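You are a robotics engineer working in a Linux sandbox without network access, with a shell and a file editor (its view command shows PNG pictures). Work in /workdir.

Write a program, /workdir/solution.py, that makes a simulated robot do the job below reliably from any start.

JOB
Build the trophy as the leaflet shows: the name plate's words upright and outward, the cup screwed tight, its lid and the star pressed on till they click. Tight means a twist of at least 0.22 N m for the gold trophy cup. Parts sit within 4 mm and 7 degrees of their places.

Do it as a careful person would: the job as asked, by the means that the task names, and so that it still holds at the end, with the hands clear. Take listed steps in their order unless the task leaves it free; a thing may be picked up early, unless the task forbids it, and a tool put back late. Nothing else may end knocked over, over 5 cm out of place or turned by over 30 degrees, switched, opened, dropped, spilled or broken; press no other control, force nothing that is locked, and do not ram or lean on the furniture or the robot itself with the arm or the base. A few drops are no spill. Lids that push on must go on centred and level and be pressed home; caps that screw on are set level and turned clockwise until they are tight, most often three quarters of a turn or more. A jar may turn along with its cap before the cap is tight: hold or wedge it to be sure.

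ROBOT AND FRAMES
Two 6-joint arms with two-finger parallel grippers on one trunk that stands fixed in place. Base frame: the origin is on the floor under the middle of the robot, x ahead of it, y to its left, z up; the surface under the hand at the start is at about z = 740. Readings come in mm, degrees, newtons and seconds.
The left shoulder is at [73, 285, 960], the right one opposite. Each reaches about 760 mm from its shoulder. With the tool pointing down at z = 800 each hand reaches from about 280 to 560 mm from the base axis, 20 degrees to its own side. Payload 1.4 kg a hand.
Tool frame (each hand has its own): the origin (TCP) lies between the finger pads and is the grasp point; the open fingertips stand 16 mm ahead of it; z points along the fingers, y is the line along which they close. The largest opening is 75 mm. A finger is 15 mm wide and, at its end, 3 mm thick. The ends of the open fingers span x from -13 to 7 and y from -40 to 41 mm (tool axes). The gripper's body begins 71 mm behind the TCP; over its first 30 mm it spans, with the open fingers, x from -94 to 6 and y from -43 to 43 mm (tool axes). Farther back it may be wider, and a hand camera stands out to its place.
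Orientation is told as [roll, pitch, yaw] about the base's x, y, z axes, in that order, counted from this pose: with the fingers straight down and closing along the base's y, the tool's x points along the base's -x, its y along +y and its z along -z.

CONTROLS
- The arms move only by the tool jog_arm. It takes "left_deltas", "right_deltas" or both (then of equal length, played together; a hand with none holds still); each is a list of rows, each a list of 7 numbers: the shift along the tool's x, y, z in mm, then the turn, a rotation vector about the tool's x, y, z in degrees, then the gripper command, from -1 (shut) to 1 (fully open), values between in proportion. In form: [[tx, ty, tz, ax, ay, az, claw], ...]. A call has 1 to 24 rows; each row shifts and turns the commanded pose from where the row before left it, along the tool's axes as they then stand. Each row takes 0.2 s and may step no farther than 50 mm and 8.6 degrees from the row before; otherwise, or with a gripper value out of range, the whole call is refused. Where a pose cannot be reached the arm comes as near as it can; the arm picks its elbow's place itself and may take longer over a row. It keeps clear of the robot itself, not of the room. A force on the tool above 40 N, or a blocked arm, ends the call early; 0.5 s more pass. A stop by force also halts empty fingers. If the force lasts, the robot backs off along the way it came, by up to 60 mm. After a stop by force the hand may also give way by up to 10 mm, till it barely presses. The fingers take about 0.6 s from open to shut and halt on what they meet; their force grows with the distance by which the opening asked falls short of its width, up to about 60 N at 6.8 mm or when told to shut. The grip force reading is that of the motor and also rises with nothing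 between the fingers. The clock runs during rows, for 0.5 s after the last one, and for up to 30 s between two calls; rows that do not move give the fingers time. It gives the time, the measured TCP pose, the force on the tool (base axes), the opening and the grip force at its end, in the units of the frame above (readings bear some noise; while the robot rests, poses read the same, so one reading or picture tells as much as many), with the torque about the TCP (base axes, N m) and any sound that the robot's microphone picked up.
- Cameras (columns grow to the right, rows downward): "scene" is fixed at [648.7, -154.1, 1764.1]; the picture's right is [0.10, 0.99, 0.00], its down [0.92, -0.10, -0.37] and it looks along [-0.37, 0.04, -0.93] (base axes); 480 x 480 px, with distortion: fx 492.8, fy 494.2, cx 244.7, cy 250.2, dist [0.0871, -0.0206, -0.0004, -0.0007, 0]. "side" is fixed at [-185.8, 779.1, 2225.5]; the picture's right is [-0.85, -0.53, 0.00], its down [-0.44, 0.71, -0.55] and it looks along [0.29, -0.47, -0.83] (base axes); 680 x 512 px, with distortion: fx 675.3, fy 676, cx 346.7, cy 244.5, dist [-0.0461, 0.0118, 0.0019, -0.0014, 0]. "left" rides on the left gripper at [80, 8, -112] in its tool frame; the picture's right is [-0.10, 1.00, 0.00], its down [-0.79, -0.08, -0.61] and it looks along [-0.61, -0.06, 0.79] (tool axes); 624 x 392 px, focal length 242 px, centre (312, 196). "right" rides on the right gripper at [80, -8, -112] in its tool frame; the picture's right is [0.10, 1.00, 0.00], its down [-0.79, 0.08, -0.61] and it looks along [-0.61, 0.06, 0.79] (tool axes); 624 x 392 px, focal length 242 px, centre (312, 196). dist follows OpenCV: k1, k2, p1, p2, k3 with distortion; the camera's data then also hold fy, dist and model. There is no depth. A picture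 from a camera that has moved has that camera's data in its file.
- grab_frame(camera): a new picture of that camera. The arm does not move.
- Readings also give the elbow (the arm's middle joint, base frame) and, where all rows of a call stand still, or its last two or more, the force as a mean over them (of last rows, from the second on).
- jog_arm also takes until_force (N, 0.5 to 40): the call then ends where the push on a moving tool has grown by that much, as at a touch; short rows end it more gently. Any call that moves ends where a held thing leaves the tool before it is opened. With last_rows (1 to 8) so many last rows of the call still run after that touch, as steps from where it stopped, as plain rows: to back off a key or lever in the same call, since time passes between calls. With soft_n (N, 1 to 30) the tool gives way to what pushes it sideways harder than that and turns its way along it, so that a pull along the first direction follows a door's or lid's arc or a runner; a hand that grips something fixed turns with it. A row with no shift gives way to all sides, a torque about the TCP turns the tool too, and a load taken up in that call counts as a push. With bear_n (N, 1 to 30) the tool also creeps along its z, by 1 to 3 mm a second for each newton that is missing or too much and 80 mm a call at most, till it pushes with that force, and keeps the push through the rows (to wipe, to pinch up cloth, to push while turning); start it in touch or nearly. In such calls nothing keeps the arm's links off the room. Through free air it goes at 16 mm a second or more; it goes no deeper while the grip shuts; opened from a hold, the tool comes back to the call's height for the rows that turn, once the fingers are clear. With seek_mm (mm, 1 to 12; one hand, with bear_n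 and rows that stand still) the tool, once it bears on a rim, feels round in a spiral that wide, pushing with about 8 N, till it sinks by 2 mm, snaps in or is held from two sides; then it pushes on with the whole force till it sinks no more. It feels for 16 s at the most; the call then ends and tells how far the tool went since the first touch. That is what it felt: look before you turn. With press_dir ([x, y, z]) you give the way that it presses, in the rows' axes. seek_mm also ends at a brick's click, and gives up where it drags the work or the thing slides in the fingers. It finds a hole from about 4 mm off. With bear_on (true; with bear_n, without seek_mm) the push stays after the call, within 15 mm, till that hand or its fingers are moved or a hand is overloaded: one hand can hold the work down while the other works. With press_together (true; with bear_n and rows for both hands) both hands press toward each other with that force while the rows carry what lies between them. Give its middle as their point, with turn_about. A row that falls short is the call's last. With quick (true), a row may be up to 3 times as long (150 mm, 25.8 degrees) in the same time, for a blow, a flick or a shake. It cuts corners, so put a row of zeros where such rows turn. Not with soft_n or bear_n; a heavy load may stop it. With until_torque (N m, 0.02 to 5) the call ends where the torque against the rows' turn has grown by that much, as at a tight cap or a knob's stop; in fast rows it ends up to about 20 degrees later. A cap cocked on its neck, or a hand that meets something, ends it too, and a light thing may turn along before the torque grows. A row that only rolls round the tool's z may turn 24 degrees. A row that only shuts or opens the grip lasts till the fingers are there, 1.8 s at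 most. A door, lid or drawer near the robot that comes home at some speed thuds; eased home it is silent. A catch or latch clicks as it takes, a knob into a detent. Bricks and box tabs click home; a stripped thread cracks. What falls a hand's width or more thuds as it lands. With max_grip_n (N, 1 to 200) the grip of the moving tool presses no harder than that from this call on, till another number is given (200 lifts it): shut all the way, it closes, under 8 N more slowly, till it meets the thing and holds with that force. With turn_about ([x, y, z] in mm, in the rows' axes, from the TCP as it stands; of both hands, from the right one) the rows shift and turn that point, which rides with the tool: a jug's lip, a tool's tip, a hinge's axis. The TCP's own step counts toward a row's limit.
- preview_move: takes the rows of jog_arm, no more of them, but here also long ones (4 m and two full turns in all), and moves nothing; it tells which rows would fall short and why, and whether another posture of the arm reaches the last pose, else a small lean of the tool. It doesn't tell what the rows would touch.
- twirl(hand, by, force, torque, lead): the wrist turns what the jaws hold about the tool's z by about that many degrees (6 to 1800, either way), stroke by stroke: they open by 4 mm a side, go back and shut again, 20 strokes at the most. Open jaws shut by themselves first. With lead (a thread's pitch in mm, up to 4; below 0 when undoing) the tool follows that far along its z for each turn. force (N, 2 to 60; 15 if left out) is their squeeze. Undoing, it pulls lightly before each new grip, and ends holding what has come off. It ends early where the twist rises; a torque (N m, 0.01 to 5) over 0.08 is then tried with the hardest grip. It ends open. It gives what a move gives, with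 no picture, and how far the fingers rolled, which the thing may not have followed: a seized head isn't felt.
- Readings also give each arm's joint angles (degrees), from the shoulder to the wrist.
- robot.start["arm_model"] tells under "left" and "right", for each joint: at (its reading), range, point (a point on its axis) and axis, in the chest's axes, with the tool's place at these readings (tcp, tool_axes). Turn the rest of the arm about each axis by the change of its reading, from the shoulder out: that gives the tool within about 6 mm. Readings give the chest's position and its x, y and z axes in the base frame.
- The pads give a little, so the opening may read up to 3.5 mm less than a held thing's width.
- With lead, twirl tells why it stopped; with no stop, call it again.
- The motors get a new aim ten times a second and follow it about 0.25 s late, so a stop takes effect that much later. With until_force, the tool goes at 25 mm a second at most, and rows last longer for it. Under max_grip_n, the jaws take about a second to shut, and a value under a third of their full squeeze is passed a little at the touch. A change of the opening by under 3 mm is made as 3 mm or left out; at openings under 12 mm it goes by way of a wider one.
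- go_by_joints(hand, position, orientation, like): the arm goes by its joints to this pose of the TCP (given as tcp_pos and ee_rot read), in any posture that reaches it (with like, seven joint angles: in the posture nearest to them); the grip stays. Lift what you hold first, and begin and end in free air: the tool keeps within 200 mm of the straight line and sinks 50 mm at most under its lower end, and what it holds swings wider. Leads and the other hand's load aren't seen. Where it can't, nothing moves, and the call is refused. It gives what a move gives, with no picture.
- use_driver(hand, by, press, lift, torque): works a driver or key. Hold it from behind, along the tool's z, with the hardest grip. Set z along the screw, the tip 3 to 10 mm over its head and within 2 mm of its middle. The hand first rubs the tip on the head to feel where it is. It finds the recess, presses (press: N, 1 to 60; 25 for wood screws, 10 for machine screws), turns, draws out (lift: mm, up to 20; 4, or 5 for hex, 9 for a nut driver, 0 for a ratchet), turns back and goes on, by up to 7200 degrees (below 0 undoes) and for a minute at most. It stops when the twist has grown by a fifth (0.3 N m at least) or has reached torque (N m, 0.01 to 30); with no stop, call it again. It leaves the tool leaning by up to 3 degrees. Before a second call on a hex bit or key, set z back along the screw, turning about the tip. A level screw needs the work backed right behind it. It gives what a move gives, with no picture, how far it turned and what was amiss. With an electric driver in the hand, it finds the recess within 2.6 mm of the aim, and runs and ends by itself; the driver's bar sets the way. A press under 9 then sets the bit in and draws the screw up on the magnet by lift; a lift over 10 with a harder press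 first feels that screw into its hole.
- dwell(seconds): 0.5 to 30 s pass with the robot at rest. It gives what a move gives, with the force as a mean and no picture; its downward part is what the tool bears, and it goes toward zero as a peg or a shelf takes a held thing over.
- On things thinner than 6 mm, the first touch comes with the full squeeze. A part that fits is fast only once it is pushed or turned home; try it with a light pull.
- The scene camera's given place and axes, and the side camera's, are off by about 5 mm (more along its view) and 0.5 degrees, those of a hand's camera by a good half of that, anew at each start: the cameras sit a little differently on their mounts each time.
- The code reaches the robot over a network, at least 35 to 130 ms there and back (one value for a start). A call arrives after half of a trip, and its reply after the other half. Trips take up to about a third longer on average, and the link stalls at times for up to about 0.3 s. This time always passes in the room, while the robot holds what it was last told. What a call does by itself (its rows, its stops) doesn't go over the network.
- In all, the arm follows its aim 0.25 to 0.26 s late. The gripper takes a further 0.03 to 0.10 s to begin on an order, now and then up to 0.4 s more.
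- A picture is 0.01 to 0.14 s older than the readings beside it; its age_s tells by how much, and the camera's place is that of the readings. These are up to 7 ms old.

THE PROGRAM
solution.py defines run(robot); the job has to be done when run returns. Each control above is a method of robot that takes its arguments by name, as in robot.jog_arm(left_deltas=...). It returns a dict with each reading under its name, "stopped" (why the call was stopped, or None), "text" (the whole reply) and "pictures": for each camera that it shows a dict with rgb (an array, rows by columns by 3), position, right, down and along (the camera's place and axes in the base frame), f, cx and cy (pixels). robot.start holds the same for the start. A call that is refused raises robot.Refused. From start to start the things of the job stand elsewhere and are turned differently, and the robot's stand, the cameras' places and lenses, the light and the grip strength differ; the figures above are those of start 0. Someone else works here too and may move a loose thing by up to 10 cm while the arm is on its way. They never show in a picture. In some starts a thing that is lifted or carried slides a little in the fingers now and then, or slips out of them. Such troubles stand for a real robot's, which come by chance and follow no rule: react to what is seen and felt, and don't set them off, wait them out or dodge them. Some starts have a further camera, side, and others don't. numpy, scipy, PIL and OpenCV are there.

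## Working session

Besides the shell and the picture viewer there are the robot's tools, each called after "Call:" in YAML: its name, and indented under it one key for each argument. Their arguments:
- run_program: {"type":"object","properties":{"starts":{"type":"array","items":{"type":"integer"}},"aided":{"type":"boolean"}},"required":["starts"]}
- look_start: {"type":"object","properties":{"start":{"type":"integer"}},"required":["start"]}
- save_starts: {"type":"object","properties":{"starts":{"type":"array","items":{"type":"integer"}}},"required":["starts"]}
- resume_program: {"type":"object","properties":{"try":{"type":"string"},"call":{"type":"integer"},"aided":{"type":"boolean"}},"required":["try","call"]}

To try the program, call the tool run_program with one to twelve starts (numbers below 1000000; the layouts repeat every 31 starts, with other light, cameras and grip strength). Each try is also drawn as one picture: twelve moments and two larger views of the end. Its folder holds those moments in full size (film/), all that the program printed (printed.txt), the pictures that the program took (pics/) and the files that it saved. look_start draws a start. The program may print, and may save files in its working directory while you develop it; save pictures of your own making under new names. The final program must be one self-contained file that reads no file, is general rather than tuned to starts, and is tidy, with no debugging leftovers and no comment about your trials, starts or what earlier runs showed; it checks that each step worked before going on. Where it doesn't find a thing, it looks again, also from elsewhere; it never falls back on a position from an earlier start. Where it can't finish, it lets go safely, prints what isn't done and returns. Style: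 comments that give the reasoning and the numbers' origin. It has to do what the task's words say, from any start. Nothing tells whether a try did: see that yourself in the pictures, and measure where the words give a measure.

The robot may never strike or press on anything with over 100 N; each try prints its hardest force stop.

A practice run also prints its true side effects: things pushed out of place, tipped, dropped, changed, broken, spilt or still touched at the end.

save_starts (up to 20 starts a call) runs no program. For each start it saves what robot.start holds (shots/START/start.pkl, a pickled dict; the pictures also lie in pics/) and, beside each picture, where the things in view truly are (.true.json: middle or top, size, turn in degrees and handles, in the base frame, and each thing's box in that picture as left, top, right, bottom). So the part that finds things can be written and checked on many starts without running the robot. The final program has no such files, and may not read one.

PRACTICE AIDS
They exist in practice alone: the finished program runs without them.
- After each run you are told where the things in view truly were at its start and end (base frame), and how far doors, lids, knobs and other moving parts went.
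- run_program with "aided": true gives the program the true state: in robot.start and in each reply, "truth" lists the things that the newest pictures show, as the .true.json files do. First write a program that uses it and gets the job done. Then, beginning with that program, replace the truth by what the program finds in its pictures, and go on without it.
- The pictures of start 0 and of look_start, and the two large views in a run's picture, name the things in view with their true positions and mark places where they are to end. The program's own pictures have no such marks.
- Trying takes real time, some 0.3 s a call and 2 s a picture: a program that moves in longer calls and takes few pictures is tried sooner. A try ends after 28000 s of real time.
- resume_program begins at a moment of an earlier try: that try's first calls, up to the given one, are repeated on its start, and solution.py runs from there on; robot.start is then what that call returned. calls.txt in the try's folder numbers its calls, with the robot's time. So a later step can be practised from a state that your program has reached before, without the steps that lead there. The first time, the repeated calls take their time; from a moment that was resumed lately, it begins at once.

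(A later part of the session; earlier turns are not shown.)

Call:
run_program:
  starts: [1024,1025,1026,1027,1028,1029,1031,1032,1033,1034,1051,1053]

```text
start 1024: the program ran to its end; ended at 1071 s after 647 calls; force stops 0; side effects: none; picture: runs/072_start1024/film.png
truly, at the start (base frame, mm): trophy base middle [224.0, -150.0, 824.0], turned 44.0 degrees; silver name plate middle [503.0, 53.0, 763.0], turned -122.0 degrees; white marble drum middle [286.0, 10.0, 749.0], turned 126.0 degrees; gold column dish middle [229.0, -316.0, 746.0], turned -61.0 degrees; blue column middle [481.0, -102.0, 775.0], turned 111.0 degrees; silver column top middle [361.0, -159.0, 748.0], turned -65.0 degrees; gold cup stem middle [290.0, 170.0, 754.0], turned 14.0 degrees; gold trophy cup middle [366.0, -302.0, 769.0], turned 15.0 degrees; gold cup lid middle [474.0, -217.0, 755.0], turned -163.0 degrees; red star middle [491.0, 161.0, 746.0], turned 47.0 degrees; parts stand middle [490.0, 31.0, 747.0], turned -122.0 degrees; leaflet middle [675.0, -186.0, 873.0], turned -89.0 degrees
truly, at the end (base frame, mm): trophy base middle [231.0, -124.0, 824.0], turned 160.0 degrees; silver name plate middle [246.0, -83.0, 764.0], turned 160.0 degrees; white marble drum middle [230.0, -127.0, 779.0], turned 95.0 degrees; gold column dish middle [230.0, -126.0, 794.0], turned -100.0 degrees; blue column middle [231.0, -126.0, 827.0], turned 102.0 degrees; silver column top middle [231.0, -127.0, 864.0], turned -107.0 degrees; gold cup stem middle [230.0, -126.0, 885.0], turned -34.0 degrees; gold trophy cup middle [230.0, -127.0, 928.0], turned -172.0 degrees; gold cup lid middle [230.0, -127.0, 966.0], turned -138.0 degrees; red star middle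 [230.0, -127.0, 998.0], turned -18.0 degrees
Done: kit found.
Done: name plate put in.
Done: drum put on.
Done: dish put on.
Done: column put on.
Mishap: the top is not where it was.
Done: top put on.
Done: stem put on.
Done: cup put on.
Done: cup screwed tight.
Done: lid pressed on.
Done: star pressed on.

start 1025: the program ran to its end; ended at 1230 s after 723 calls; force stops 0; side effects: none; picture: runs/072_start1025/film.png
truly, at the start (base frame, mm): trophy base middle [352.0, -35.0, 824.0], turned -110.0 degrees; silver name plate middle [490.0, 82.0, 763.0], turned -117.0 degrees; white marble drum middle [585.0, 203.0, 749.0], turned 88.0 degrees; gold column dish middle [387.0, -370.0, 746.0], turned 35.0 degrees; blue column middle [484.0, -106.0, 775.0], turned 40.0 degrees; silver column top middle [479.0, -493.0, 748.0], turned -139.0 degrees; gold cup stem middle [270.0, 204.0, 754.0], turned 130.0 degrees; gold trophy cup middle [353.0, -192.0, 769.0], turned 178.0 degrees; gold cup lid middle [482.0, -284.0, 755.0], turned 4.0 degrees; red star middle [478.0, -183.0, 746.0], turned 51.0 degrees; parts stand middle [479.0, 60.0, 747.0], turned -117.0 degrees
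truly, at the end (base frame, mm): trophy base middle [269.0, -56.0, 824.0], turned 164.0 degrees; silver name plate middle [280.0, -13.0, 764.0], turned 164.0 degrees; white marble drum middle [268.0, -58.0, 779.0], turned 29.0 degrees; gold column dish middle [268.0, -58.0, 794.0], turned 70.0 degrees; blue column middle [267.0, -58.0, 827.0], turned 36.0 degrees; silver column top middle [268.0, -59.0, 864.0], turned -84.0 degrees; gold cup stem middle [268.0, -59.0, 885.0], turned 81.0 degrees; gold trophy cup middle [268.0, -59.0, 928.0], turned -19.0 degrees; gold cup lid middle [268.0, -59.0, 966.0], turned 66.0 degrees; red star middle [268.0, -59.0, 998.0], turned -16.0 degrees
Done: kit found.
Mishap: the left arm stopped: stopped in row 19 (left hand): the held thing left the tool; the commanded pose is now the measured one.
Done: name plate put in.
Done: drum put on.
Done: dish put on.
Done: column put on.
Done: top put on.
Done: stem put on.
Done: cup put on.
Done: cup screwed tight.
Done: lid pressed on.
Done: star pressed on.

start 1026: the program ran to its end; ended at 1212 s after 699 calls; force stops 0; side effects: none; picture: runs/072_start1026/film.png
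truly, at the start (base frame, mm): trophy base middle [511.0, 77.0, 824.0], turned 71.0 degrees; silver name plate middle [656.0, 66.0, 763.0], turned -67.0 degrees; white marble drum middle [535.0, -41.0, 749.0], turned 146.0 degrees; gold column dish middle [569.0, -242.0, 746.0], turned -12.0 degrees; blue column middle [426.0, 220.0, 775.0], turned 158.0 degrees; silver column top middle [546.0, -432.0, 748.0], turned -72.0 degrees; gold cup stem middle [417.0, 288.0, 754.0], turned 175.0 degrees; gold trophy cup middle [409.0, -118.0, 769.0], turned 80.0 degrees; gold cup lid middle [653.0, -246.0, 755.0], turned 17.0 degrees; red star middle [501.0, 229.0, 746.0], turned -135.0 degrees
truly, at the end (base frame, mm): trophy base middle [399.0, -314.0, 824.0], turned 87.0 degrees; silver name plate middle [443.0, -316.0, 764.0], turned 87.0 degrees; white marble drum middle [397.0, -314.0, 779.0], turned -68.0 degrees; gold column dish middle [396.0, -315.0, 794.0], turned 152.0 degrees; blue column middle [397.0, -315.0, 827.0], turned -105.0 degrees; silver column top middle [397.0, -315.0, 864.0], turned 113.0 degrees; gold cup stem middle [397.0, -314.0, 885.0], turned -99.0 degrees; gold trophy cup middle [396.0, -314.0, 928.0], turned 21.0 degrees; gold cup lid middle [396.0, -314.0, 967.0], turned 19.0 degrees; red star middle [396.0, -314.0, 998.0], turned -92.0 degrees
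Done: kit found.
Done: name plate put in.
Done: drum put on.
Done: dish put on.
Done: column put on.
Done: top put on.
Done: stem put on.
Done: cup put on.
Done: cup screwed tight.
Done: lid pressed on.
Done: star pressed on.

start 1027: the program ran to its end; ended at 386 s after 204 calls; force stops 0; side effects: none; picture: runs/072_start1027/film.png
truly, at the start (base frame, mm): trophy base middle [280.0, -112.0, 824.0], turned -68.0 degrees; silver name plate middle [452.0, 154.0, 763.0], turned -88.0 degrees; white marble drum middle [384.0, 172.0, 749.0], turned 93.0 degrees; gold column dish middle [462.0, -328.0, 746.0], turned -117.0 degrees; blue column middle [265.0, 433.0, 775.0], turned 2.0 degrees; silver column top middle [451.0, -88.0, 748.0], turned 149.0 degrees; gold cup stem middle [216.0, 178.0, 754.0], turned -50.0 degrees; gold trophy cup middle [401.0, -167.0, 769.0], turned -88.0 degrees; gold cup lid middle [330.0, 5.0, 755.0], turned 27.0 degrees; red star middle [468.0, 3.0, 746.0], turned 60.0 degrees; parts stand middle [454.0, 129.0, 747.0], turned -88.0 degrees
truly, at the end (base frame, mm): trophy base middle [243.0, -130.0, 824.0], turned -180.0 degrees; silver name plate middle [455.0, 117.0, 755.0], turned -94.0 degrees; white marble drum middle [384.0, 172.0, 749.0], turned 93.0 degrees; gold column dish middle [462.0, -328.0, 746.0], turned -117.0 degrees; blue column middle [265.0, 433.0, 775.0], turned 2.0 degrees; silver column top middle [451.0, -88.0, 748.0], turned 149.0 degrees; gold cup stem middle [216.0, 178.0, 754.0], turned -50.0 degrees; gold trophy cup middle [401.0, -167.0, 769.0], turned -88.0 degrees; gold cup lid middle [330.0, 5.0, 755.0], turned 27.0 degrees; red star middle [468.0, 3.0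, 746.0], turned 60.0 degrees
Done: kit found.
Mishap: the left arm stopped: stopped in row 9 (left hand): the held thing left the tool; the commanded pose is now the measured one.
Mishap: there is no way to move the plate.
Mishap: there is no way to move the plate.
Mishap: there is no way to move the plate.
Mishap: there is no way to move the plate.
Mishap: there is no way to move the plate.
Mishap: there is no way to move the plate.
Mishap: there is no way to move the plate.
Giving up, too many mishaps. Not done: name plate put in; drum put on; dish put on; column put on; top put on; stem put on; cup put on; cup screwed tight; lid pressed on; star pressed on.

start 1028: the program ran to its end; ended at 1195 s after 699 calls; force stops 0; side effects: none; picture: runs/072_start1028/film.png
truly, at the start (base frame, mm): trophy base middle [628.0, 56.0, 824.0], turned -87.0 degrees; silver name plate middle [617.0, 242.0, 763.0], turned -104.0 degrees; white marble drum middle [428.0, 23.0, 749.0], turned -159.0 degrees; gold column dish middle [461.0, -132.0, 746.0], turned -54.0 degrees; blue column middle [517.0, 319.0, 775.0], turned 146.0 degrees; silver column top middle [568.0, -102.0, 748.0], turned -6.0 degrees; gold cup stem middle [425.0, 262.0, 754.0], turned -11.0 degrees; gold trophy cup middle [467.0, 145.0, 769.0], turned -30.0 degrees; gold cup lid middle [554.0, -313.0, 755.0], turned -35.0 degrees; red star middle [381.0, 121.0, 746.0], turned -58.0 degrees
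truly, at the end (base frame, mm): trophy base middle [350.0, -160.0, 824.0], turned 120.0 degrees; silver name plate middle [389.0, -139.0, 764.0], turned 120.0 degrees; white marble drum middle [348.0, -162.0, 779.0], turned 100.0 degrees; gold column dish middle [348.0, -162.0, 794.0], turned -147.0 degrees; blue column middle [347.0, -162.0, 827.0], turned -9.0 degrees; silver column top middle [348.0, -161.0, 864.0], turned -88.0 degrees; gold cup stem middle [348.0, -162.0, 885.0], turned 176.0 degrees; gold trophy cup middle [348.0, -162.0, 928.0], turned -6.0 degrees; gold cup lid middle [348.0, -162.0, 967.0], turned -3.0 degrees; red star middle [348.0, -162.0, 998.0], turned -61.0 degrees
Done: kit found.
Done: name plate put in.
Done: drum put on.
Done: dish put on.
Done: column put on.
Done: top put on.
Done: stem put on.
Done: cup put on.
Done: cup screwed tight.
Done: lid pressed on.
Done: star pressed on.

start 1029: the program ran to its end; ended at 1262 s after 730 calls; force stops 0; side effects: none; picture: runs/072_start1029/film.png
truly, at the start (base frame, mm): trophy base middle [512.0, -230.0, 824.0], turned 1.0 degrees; silver name plate middle [549.0, -47.0, 763.0], turned -66.0 degrees; white marble drum middle [460.0, 166.0, 749.0], turned -95.0 degrees; gold column dish middle [481.0, -345.0, 746.0], turned 18.0 degrees; blue column middle [331.0, -42.0, 775.0], turned -104.0 degrees; silver column top middle [445.0, -465.0, 748.0], turned -33.0 degrees; gold cup stem middle [354.0, 62.0, 754.0], turned 65.0 degrees; gold trophy cup middle [456.0, -56.0, 769.0], turned -102.0 degrees; gold cup lid middle [378.0, -211.0, 755.0], turned -113.0 degrees; red star middle [447.0, 56.0, 746.0], turned 156.0 degrees; parts stand middle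 [559.0, -70.0, 747.0], turned -66.0 degrees
truly, at the end (base frame, mm): trophy base middle [301.0, 162.0, 824.0], turned -117.0 degrees; silver name plate middle [262.0, 183.0, 764.0], turned -117.0 degrees; white marble drum middle [303.0, 162.0, 779.0], turned 166.0 degrees; gold column dish middle [304.0, 162.0, 794.0], turned -54.0 degrees; blue column middle [304.0, 161.0, 827.0], turned 179.0 degrees; silver column top middle [303.0, 161.0, 864.0], turned -21.0 degrees; gold cup stem middle [303.0, 161.0, 885.0], turned -77.0 degrees; gold trophy cup middle [304.0, 161.0, 928.0], turned -11.0 degrees; gold cup lid middle [304.0, 161.0, 967.0], turned -49.0 degrees; red star middle [304.0, 161.0, 998.0], turned -117.0 degrees
Done: kit found.
Done: name plate put in.
Mishap: the left arm stopped: stopped in row 8 (left hand): the held thing left the tool; the commanded pose is now the measured one.
Done: drum put on.
Done: dish put on.
Done: column put on.
Done: top put on.
Done: stem put on.
Done: cup put on.
Done: cup screwed tight.
Done: lid pressed on.
Done: star pressed on.

start 1031: the program ran to its end; ended at 1368 s after 770 calls; force stops 0; side effects: none; picture: runs/072_start1031/film.png
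truly, at the start (base frame, mm): trophy base middle [316.0, -122.0, 824.0], turned 13.0 degrees; silver name plate middle [580.0, 2.0, 763.0], turned -71.0 degrees; white marble drum middle [336.0, 79.0, 749.0], turned 4.0 degrees; gold column dish middle [489.0, -349.0, 746.0], turned -119.0 degrees; blue column middle [456.0, 321.0, 775.0], turned 109.0 degrees; silver column top middle [361.0, -422.0, 748.0], turned -136.0 degrees; gold cup stem middle [448.0, -67.0, 754.0], turned 97.0 degrees; gold trophy cup middle [464.0, -247.0, 769.0], turned 40.0 degrees; gold cup lid middle [614.0, -383.0, 755.0], turned -8.0 degrees; red star middle [567.0, -265.0, 746.0], turned -158.0 degrees; parts stand middle [589.0, -21.0, 747.0], turned -71.0 degrees
truly, at the end (base frame, mm): trophy base middle [318.0, -159.0, 824.0], turned 125.0 degrees; silver name plate middle [355.0, -134.0, 764.0], turned 125.0 degrees; white marble drum middle [316.0, -161.0, 779.0], turned -111.0 degrees; gold column dish middle [316.0, -160.0, 794.0], turned -173.0 degrees; blue column middle [316.0, -160.0, 827.0], turned -92.0 degrees; silver column top middle [316.0, -160.0, 863.0], turned 176.0 degrees; gold cup stem middle [316.0, -160.0, 885.0], turned -1.0 degrees; gold trophy cup middle [316.0, -161.0, 928.0], turned 114.0 degrees; gold cup lid middle [316.0, -161.0, 966.0], turned 43.0 degrees; red star middle [316.0, -161.0, 998.0], turned -54.0 degrees
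Done: kit found.
Done: name plate put in.
Done: drum put on.
Done: dish put on.
Mishap: the left arm stopped: stopped in row 3 (left hand): the held thing left the tool; the commanded pose is now the measured one.
Done: column put on.
Done: top put on.
Done: stem put on.
Done: cup put on.
Done: cup screwed tight.
Mishap: the right arm stopped: stopped in row 11 (right hand): the held thing left the tool; the commanded pose is now the measured one.
Mishap: the fingers did not close on the lid as they should.
Mishap: the fingers did not close on the lid as they should.
Done: lid pressed on.
Done: star pressed on.

start 1032: the program ran to its end; ended at 1481 s after 858 calls; force stops 0; side effects: none; picture: runs/072_start1032/film.png
truly, at the start (base frame, mm): trophy base middle [412.0, 34.0, 824.0], turned 174.0 degrees; silver name plate middle [661.0, 16.0, 763.0], turned -73.0 degrees; white marble drum middle [446.0, -225.0, 749.0], turned 159.0 degrees; gold column dish middle [562.0, -49.0, 746.0], turned -163.0 degrees; blue column middle [575.0, 187.0, 775.0], turned -39.0 degrees; silver column top middle [565.0, -454.0, 748.0], turned -41.0 degrees; gold cup stem middle [465.0, -87.0, 754.0], turned 45.0 degrees; gold trophy cup middle [576.0, -311.0, 769.0], turned 152.0 degrees; gold cup lid middle [664.0, -156.0, 755.0], turned 167.0 degrees; red star middle [498.0, 219.0, 746.0], turned -85.0 degrees; parts stand middle [669.0, -8.0, 747.0], turned -73.0 degrees
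truly, at the end (base frame, mm): trophy base middle [402.0, -395.0, 824.0], turned 77.0 degrees; silver name plate middle [445.0, -405.0, 764.0], turned 77.0 degrees; white marble drum middle [400.0, -394.0, 779.0], turned -54.0 degrees; gold column dish middle [400.0, -395.0, 794.0], turned -26.0 degrees; blue column middle [400.0, -395.0, 827.0], turned 62.0 degrees; silver column top middle [399.0, -395.0, 864.0], turned 133.0 degrees; gold cup stem middle [399.0, -395.0, 885.0], turned 168.0 degrees; gold trophy cup middle [399.0, -395.0, 928.0], turned 107.0 degrees; gold cup lid middle [399.0, -395.0, 966.0], turned 143.0 degrees; red star middle [399.0, -395.0, 998.0], turned 75.0 degrees
Done: kit found.
Done: name plate put in.
Done: drum put on.
Done: dish put on.
Mishap: the column is not where it was.
Done: column put on.
Done: top put on.
Done: stem put on.
Done: cup put on.
Done: cup screwed tight.
Done: lid pressed on.
Mishap: the right arm stopped: stopped in row 6 (right hand): the held thing left the tool; the commanded pose is now the measured one.
Done: star pressed on.

start 1033: the program ran to its end; ended at 1283 s after 725 calls; force stops 0; side effects: none; picture: runs/072_start1033/film.png
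truly, at the start (base frame, mm): trophy base middle [545.0, -64.0, 824.0], turned -177.0 degrees; silver name plate middle [635.0, 188.0, 763.0], turned -92.0 degrees; white marble drum middle [395.0, 49.0, 749.0], turned 31.0 degrees; gold column dish middle [401.0, -56.0, 746.0], turned 87.0 degrees; blue column middle [438.0, 237.0, 775.0], turned 73.0 degrees; silver column top middle [525.0, -343.0, 748.0], turned 171.0 degrees; gold cup stem middle [499.0, 141.0, 754.0], turned 50.0 degrees; gold trophy cup middle [550.0, 66.0, 769.0], turned 164.0 degrees; gold cup lid middle [511.0, -221.0, 755.0], turned -90.0 degrees; red star middle [584.0, 316.0, 746.0], turned 112.0 degrees
truly, at the end (base frame, mm): trophy base middle [395.0, -302.0, 824.0], turned 89.0 degrees; silver name plate middle [440.0, -302.0, 764.0], turned 89.0 degrees; white marble drum middle [393.0, -302.0, 779.0], turned -120.0 degrees; gold column dish middle [393.0, -302.0, 794.0], turned -50.0 degrees; blue column middle [392.0, -303.0, 827.0], turned -117.0 degrees; silver column top middle [392.0, -302.0, 864.0], turned 58.0 degrees; gold cup stem middle [392.0, -302.0, 885.0], turned -142.0 degrees; gold trophy cup middle [393.0, -302.0, 928.0], turned 145.0 degrees; gold cup lid middle [393.0, -302.0, 966.0], turned -91.0 degrees; red star middle [393.0, -302.0, 998.0], turned -88.0 degrees
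Done: kit found.
Done: name plate put in.
Done: drum put on.
Done: dish put on.
Done: column put on.
Done: top put on.
Done: stem put on.
Done: cup put on.
Done: cup screwed tight.
Done: lid pressed on.
Done: star pressed on.

start 1034: the program ran to its end; ended at 1191 s after 690 calls; force stops 0; side effects: none; picture: runs/072_start1034/film.png
truly, at the start (base frame, mm): trophy base middle [351.0, -21.0, 824.0], turned -94.0 degrees; silver name plate middle [463.0, 231.0, 763.0], turned -79.0 degrees; white marble drum middle [339.0, 208.0, 749.0], turned 169.0 degrees; gold column dish middle [345.0, 124.0, 746.0], turned -174.0 degrees; blue column middle [555.0, 380.0, 775.0], turned -74.0 degrees; silver column top middle [448.0, -308.0, 748.0], turned -82.0 degrees; gold cup stem middle [412.0, 78.0, 754.0], turned 63.0 degrees; gold trophy cup middle [552.0, -168.0, 769.0], turned -141.0 degrees; gold cup lid middle [488.0, 68.0, 755.0], turned 138.0 degrees; red star middle [221.0, 28.0, 746.0], turned 63.0 degrees; parts stand middle [469.0, 206.0, 747.0], turned -79.0 degrees
truly, at the end (base frame, mm): trophy base middle [301.0, -135.0, 824.0], turned 131.0 degrees; silver name plate middle [335.0, -107.0, 764.0], turned 131.0 degrees; white marble drum middle [299.0, -137.0, 779.0], turned 57.0 degrees; gold column dish middle [300.0, -137.0, 794.0], turned 74.0 degrees; blue column middle [300.0, -137.0, 827.0], turned 162.0 degrees; silver column top middle [300.0, -137.0, 864.0], turned -134.0 degrees; gold cup stem middle [300.0, -137.0, 886.0], turned -34.0 degrees; gold trophy cup middle [299.0, -137.0, 929.0], turned 113.0 degrees; gold cup lid middle [299.0, -137.0, 967.0], turned 113.0 degrees; red star middle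 [299.0, -137.0, 999.0], turned -49.0 degrees; parts stand middle [467.0, 206.0, 747.0], turned -79.0 degrees
Done: kit found.
Done: name plate put in.
Done: drum put on.
Done: dish put on.
Mishap: the column is not where it was.
Done: column put on.
Done: top put on.
Done: stem put on.
Done: cup put on.
Done: cup screwed tight.
Done: lid pressed on.
Done: star pressed on.

start 1051: the program ran to its end; ended at 1239 s after 698 calls; force stops 0; side effects: none; picture: runs/072_start1051/film.png
truly, at the start (base frame, mm): trophy base middle [315.0, -37.0, 824.0], turned 121.0 degrees; silver name plate middle [422.0, 302.0, 763.0], turned -94.0 degrees; white marble drum middle [324.0, 248.0, 749.0], turned -131.0 degrees; gold column dish middle [438.0, -2.0, 746.0], turned 20.0 degrees; blue column middle [517.0, -40.0, 775.0], turned -9.0 degrees; silver column top middle [281.0, -193.0, 748.0], turned -50.0 degrees; gold cup stem middle [229.0, 289.0, 754.0], turned -172.0 degrees; gold trophy cup middle [516.0, -236.0, 769.0], turned 80.0 degrees; gold cup lid middle [326.0, -282.0, 755.0], turned 169.0 degrees; red star middle [388.0, -157.0, 746.0], turned -100.0 degrees; parts stand middle [420.0, 277.0, 747.0], turned -94.0 degrees; leaflet middle [728.0, 22.0, 873.0], turned -94.0 degrees
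truly, at the end (base frame, mm): trophy base middle [251.0, 57.0, 824.0], turned 39.0 degrees; silver name plate middle [279.0, 22.0, 764.0], turned 39.0 degrees; white marble drum middle [249.0, 58.0, 779.0], turned 44.0 degrees; gold column dish middle [248.0, 59.0, 794.0], turned -159.0 degrees; blue column middle [249.0, 58.0, 827.0], turned -145.0 degrees; silver column top middle [249.0, 58.0, 864.0], turned 164.0 degrees; gold cup stem middle [249.0, 59.0, 885.0], turned 35.0 degrees; gold trophy cup middle [249.0, 59.0, 928.0], turned 114.0 degrees; gold cup lid middle [249.0, 59.0, 966.0], turned -151.0 degrees; red star middle [249.0, 59.0, 998.0], turned -144.0 degrees; parts stand middle [420.0, 277.0, 747.0], turned -94.0 degrees
Done: kit found.
Done: name plate put in.
Mishap: the left arm stopped: stopped in row 7 (left hand): the held thing left the tool; the commanded pose is now the measured one.
Mishap: the left arm stopped: stopped in row 8 (left hand): the held thing left the tool; the commanded pose is now the measured one.
Done: drum put on.
Done: dish put on.
Done: column put on.
Done: top put on.
Done: stem put on.
Done: cup put on.
Done: cup screwed tight.
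Done: lid pressed on.
Done: star pressed on.

start 1053: the program ran to its end; ended at 1408 s after 810 calls; force stops 0; side effects: none; picture: runs/072_start1053/film.png
truly, at the start (base frame, mm): trophy base middle [498.0, -108.0, 824.0], turned -79.0 degrees; silver name plate middle [619.0, 259.0, 763.0], turned -70.0 degrees; white marble drum middle [534.0, 210.0, 749.0], turned -97.0 degrees; gold column dish middle [629.0, -77.0, 746.0], turned 58.0 degrees; blue column middle [461.0, 215.0, 775.0], turned -93.0 degrees; silver column top middle [521.0, 120.0, 748.0], turned 162.0 degrees; gold cup stem middle [393.0, 293.0, 754.0], turned -106.0 degrees; gold trophy cup middle [613.0, 17.0, 769.0], turned 90.0 degrees; gold cup lid middle [520.0, -340.0, 755.0], turned 160.0 degrees; red star middle [519.0, 398.0, 746.0], turned -176.0 degrees
truly, at the end (base frame, mm): trophy base middle [400.0, -242.0, 824.0], turned 99.0 degrees; silver name plate middle [443.0, -234.0, 764.0], turned 99.0 degrees; white marble drum middle [397.0, -242.0, 779.0], turned 127.0 degrees; gold column dish middle [397.0, -242.0, 794.0], turned -39.0 degrees; blue column middle [397.0, -242.0, 827.0], turned 124.0 degrees; silver column top middle [397.0, -243.0, 864.0], turned 14.0 degrees; gold cup stem middle [397.0, -243.0, 885.0], turned 84.0 degrees; gold trophy cup middle [397.0, -242.0, 928.0], turned 115.0 degrees; gold cup lid middle [397.0, -242.0, 967.0], turned 167.0 degrees; red star middle [397.0, -242.0, 998.0], turned -80.0 degrees
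Done: kit found.
Done: name plate put in.
Done: drum put on.
Done: dish put on.
Done: column put on.
Done: top put on.
Done: stem put on.
Done: cup put on.
Done: cup screwed tight.
Done: lid pressed on.
Done: star pressed on.
```

```bash
cd /workdir && cp solution.py tmp/final_072.py && ls runs/072_start1027 runs/072_start1027/pics | head -120; cat runs/072_start1027/calls.txt | cut -c1-160 | sed -n 60,210p
```

```text
runs/072_start1027:
calls.txt
film
film.png
pics
printed.txt
solution.py

runs/072_start1027/pics:
000_left.json
000_left.png
000_right.json
000_right.png
000_scene.json
000_scene.png
000_side.json
000_side.png
008_scene.json
008_scene.png
010_left.json
010_left.png
013_left.json
013_left.png
015_left.json
015_left.png
018_left.json
018_left.png
020_left.json
020_left.png
023_left.json
023_left.png
025_left.json
025_left.png
028_left.json
028_left.png
030_left.json
030_left.png
034_left.json
034_left.png
037_left.json
037_left.png
041_right.json
041_right.png
043_right.json
043_right.png
046_right.json
046_right.png
048_right.json
048_right.png
051_right.json
051_right.png
053_right.json
053_right.png
056_right.json
056_right.png
058_right.json
058_right.png
061_right.json
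061_right.png
065_right.json
065_right.png
068_right.json
068_right.png
074_right.json
074_right.png
085_right.json
085_right.png
089_right.json
089_right.png
097_right.json
097_right.png
102_left.json
102_left.png
112_left.json
112_left.png
127_right.json
127_right.png
129_right.json
129_right.png
131_right.json
131_right.png
135_left.json
135_left.png
137_left.json
137_left.png
139_left.json
139_left.png
147_right.json
147_right.png
149_right.json
149_right.png
152_right.json
152_right.png
155_left.json
155_left.png
163_right.json
163_right.png
165_right.json
165_right.png
167_right.json
167_right.png
171_left.json
171_left.png
179_right.json
179_right.png
181_right.json
181_right.png
183_right.json
183_right.png
186_left.json
186_left.png
194_right.json
194_right.png
196_right.json
196_right.png
198_right.json
198_right.png
202_left.json
202_left.png
209_right.json
60 138.1 s jog_arm
61 139.9 s jog_arm
62 140.8 s jog_arm
63 141.8 s jog_arm
64 143.8 s jog_arm
65 144.5 s jog_arm
66 145.9 s jog_arm
67 147.6 s jog_arm
68 147.7 s grab_frame
69 153.2 s jog_arm
70 156.3 s jog_arm
71 156.3 s grab_frame
72 157.6 s jog_arm
73 158.6 s jog_arm
74 160.1 s jog_arm
75 161.5 s jog_arm
76 162.6 s jog_arm
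77 164.6 s jog_arm
78 164.7 s grab_frame
79 168.6 s jog_arm
80 169.5 s jog_arm
81 173.7 s jog_arm
82 173.8 s grab_frame
83 174.9 s jog_arm
84 176.2 s jog_arm
85 177.2 s jog_arm
86 178.2 s jog_arm
87 180.1 s jog_arm
88 180.9 s jog_arm
89 182.4 s jog_arm
90 184.0 s jog_arm
91 184.1 s grab_frame
92 186.7 s jog_arm
93 187.5 s go_by_joints
94 188.2 s go_by_joints
95 189.6 s jog_arm
96 192.0 s jog_arm
97 192.9 s jog_arm
98 193.7 s go_by_joints
99 194.9 s jog_arm
100 196.2 s jog_arm
101 197.4 s jog_arm
102 201.6 s jog_arm
103 205.6 s jog_arm
104 205.6 s grab_frame
105 208.4 s jog_arm
106 208.5 s grab_frame
107 211.9 s jog_arm
108 212.0 s grab_frame
109 215.7 s jog_arm
110 219.1 s jog_arm
111 219.1 s grab_frame
112 221.4 s jog_arm
113 221.5 s grab_frame
114 224.7 s jog_arm
115 224.8 s grab_frame
116 227.9 s go_by_joints
117 228.9 s jog_arm
118 229.7 s go_by_joints
119 230.7 s jog_arm
120 235.3 s jog_arm
121 239.1 s jog_arm
122 239.1 s grab_frame
123 241.8 s jog_arm
124 241.9 s grab_frame
125 245.3 s jog_arm
126 245.4 s grab_frame
127 249.1 s jog_arm
128 251.9 s jog_arm
129 251.9 s grab_frame
130 254.9 s go_by_joints
131 255.9 s jog_arm
132 256.7 s go_by_joints
133 257.6 s jog_arm
134 260.4 s jog_arm
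135 264.2 s jog_arm
136 264.3 s grab_frame
137 267.0 s jog_arm
138 267.0 s grab_frame
139 270.4 s jog_arm
140 270.5 s grab_frame
141 274.2 s jog_arm
142 277.2 s jog_arm
143 277.2 s grab_frame
144 280.1 s go_by_joints
145 281.0 s jog_arm
146 281.8 s go_by_joints
147 282.7 s jog_arm
148 285.5 s jog_arm
149 289.3 s jog_arm
150 289.4 s grab_frame
151 292.1 s jog_arm
152 292.1 s grab_frame
153 295.6 s jog_arm
154 295.6 s grab_frame
155 299.3 s jog_arm
156 302.1 s jog_arm
157 302.1 s grab_frame
158 305.0 s go_by_joints
159 306.0 s jog_arm
160 306.8 s go_by_joints
161 307.7 s jog_arm
162 310.5 s jog_arm
163 314.3 s jog_arm
164 314.4 s grab_frame
165 316.8 s jog_arm
166 316.9 s grab_frame
167 320.3 s jog_arm
168 320.4 s grab_frame
169 324.1 s jog_arm
170 326.9 s jog_arm
171 326.9 s grab_frame
172 329.8 s go_by_joints
173 330.8 s jog_arm
174 331.5 s go_by_joints
175 332.5 s jog_arm
176 335.3 s jog_arm
177 339.1 s jog_arm
178 339.1 s grab_frame
179 341.8 s jog_arm
180 341.9 s grab_frame
181 345.3 s jog_arm
182 345.4 s grab_frame
183 349.1 s jog_arm
184 351.9 s jog_arm
185 351.9 s grab_frame
186 354.8 s go_by_joints
187 355.8 s jog_arm
188 356.5 s go_by_joints
189 357.5 s jog_arm
190 360.3 s jog_arm
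191 364.1 s jog_arm
192 364.1 s grab_frame
193 366.8 s jog_arm
194 366.9 s grab_frame
195 370.3 s jog_arm
196 370.4 s grab_frame
197 374.1 s jog_arm
198 377.2 s jog_arm
199 377.2 s grab_frame
200 380.0 s go_by_joints
201 380.9 s jog_arm
202 383.9 s jog_arm
203 384.7 s go_by_joints
204 385.7 s jog_arm
```

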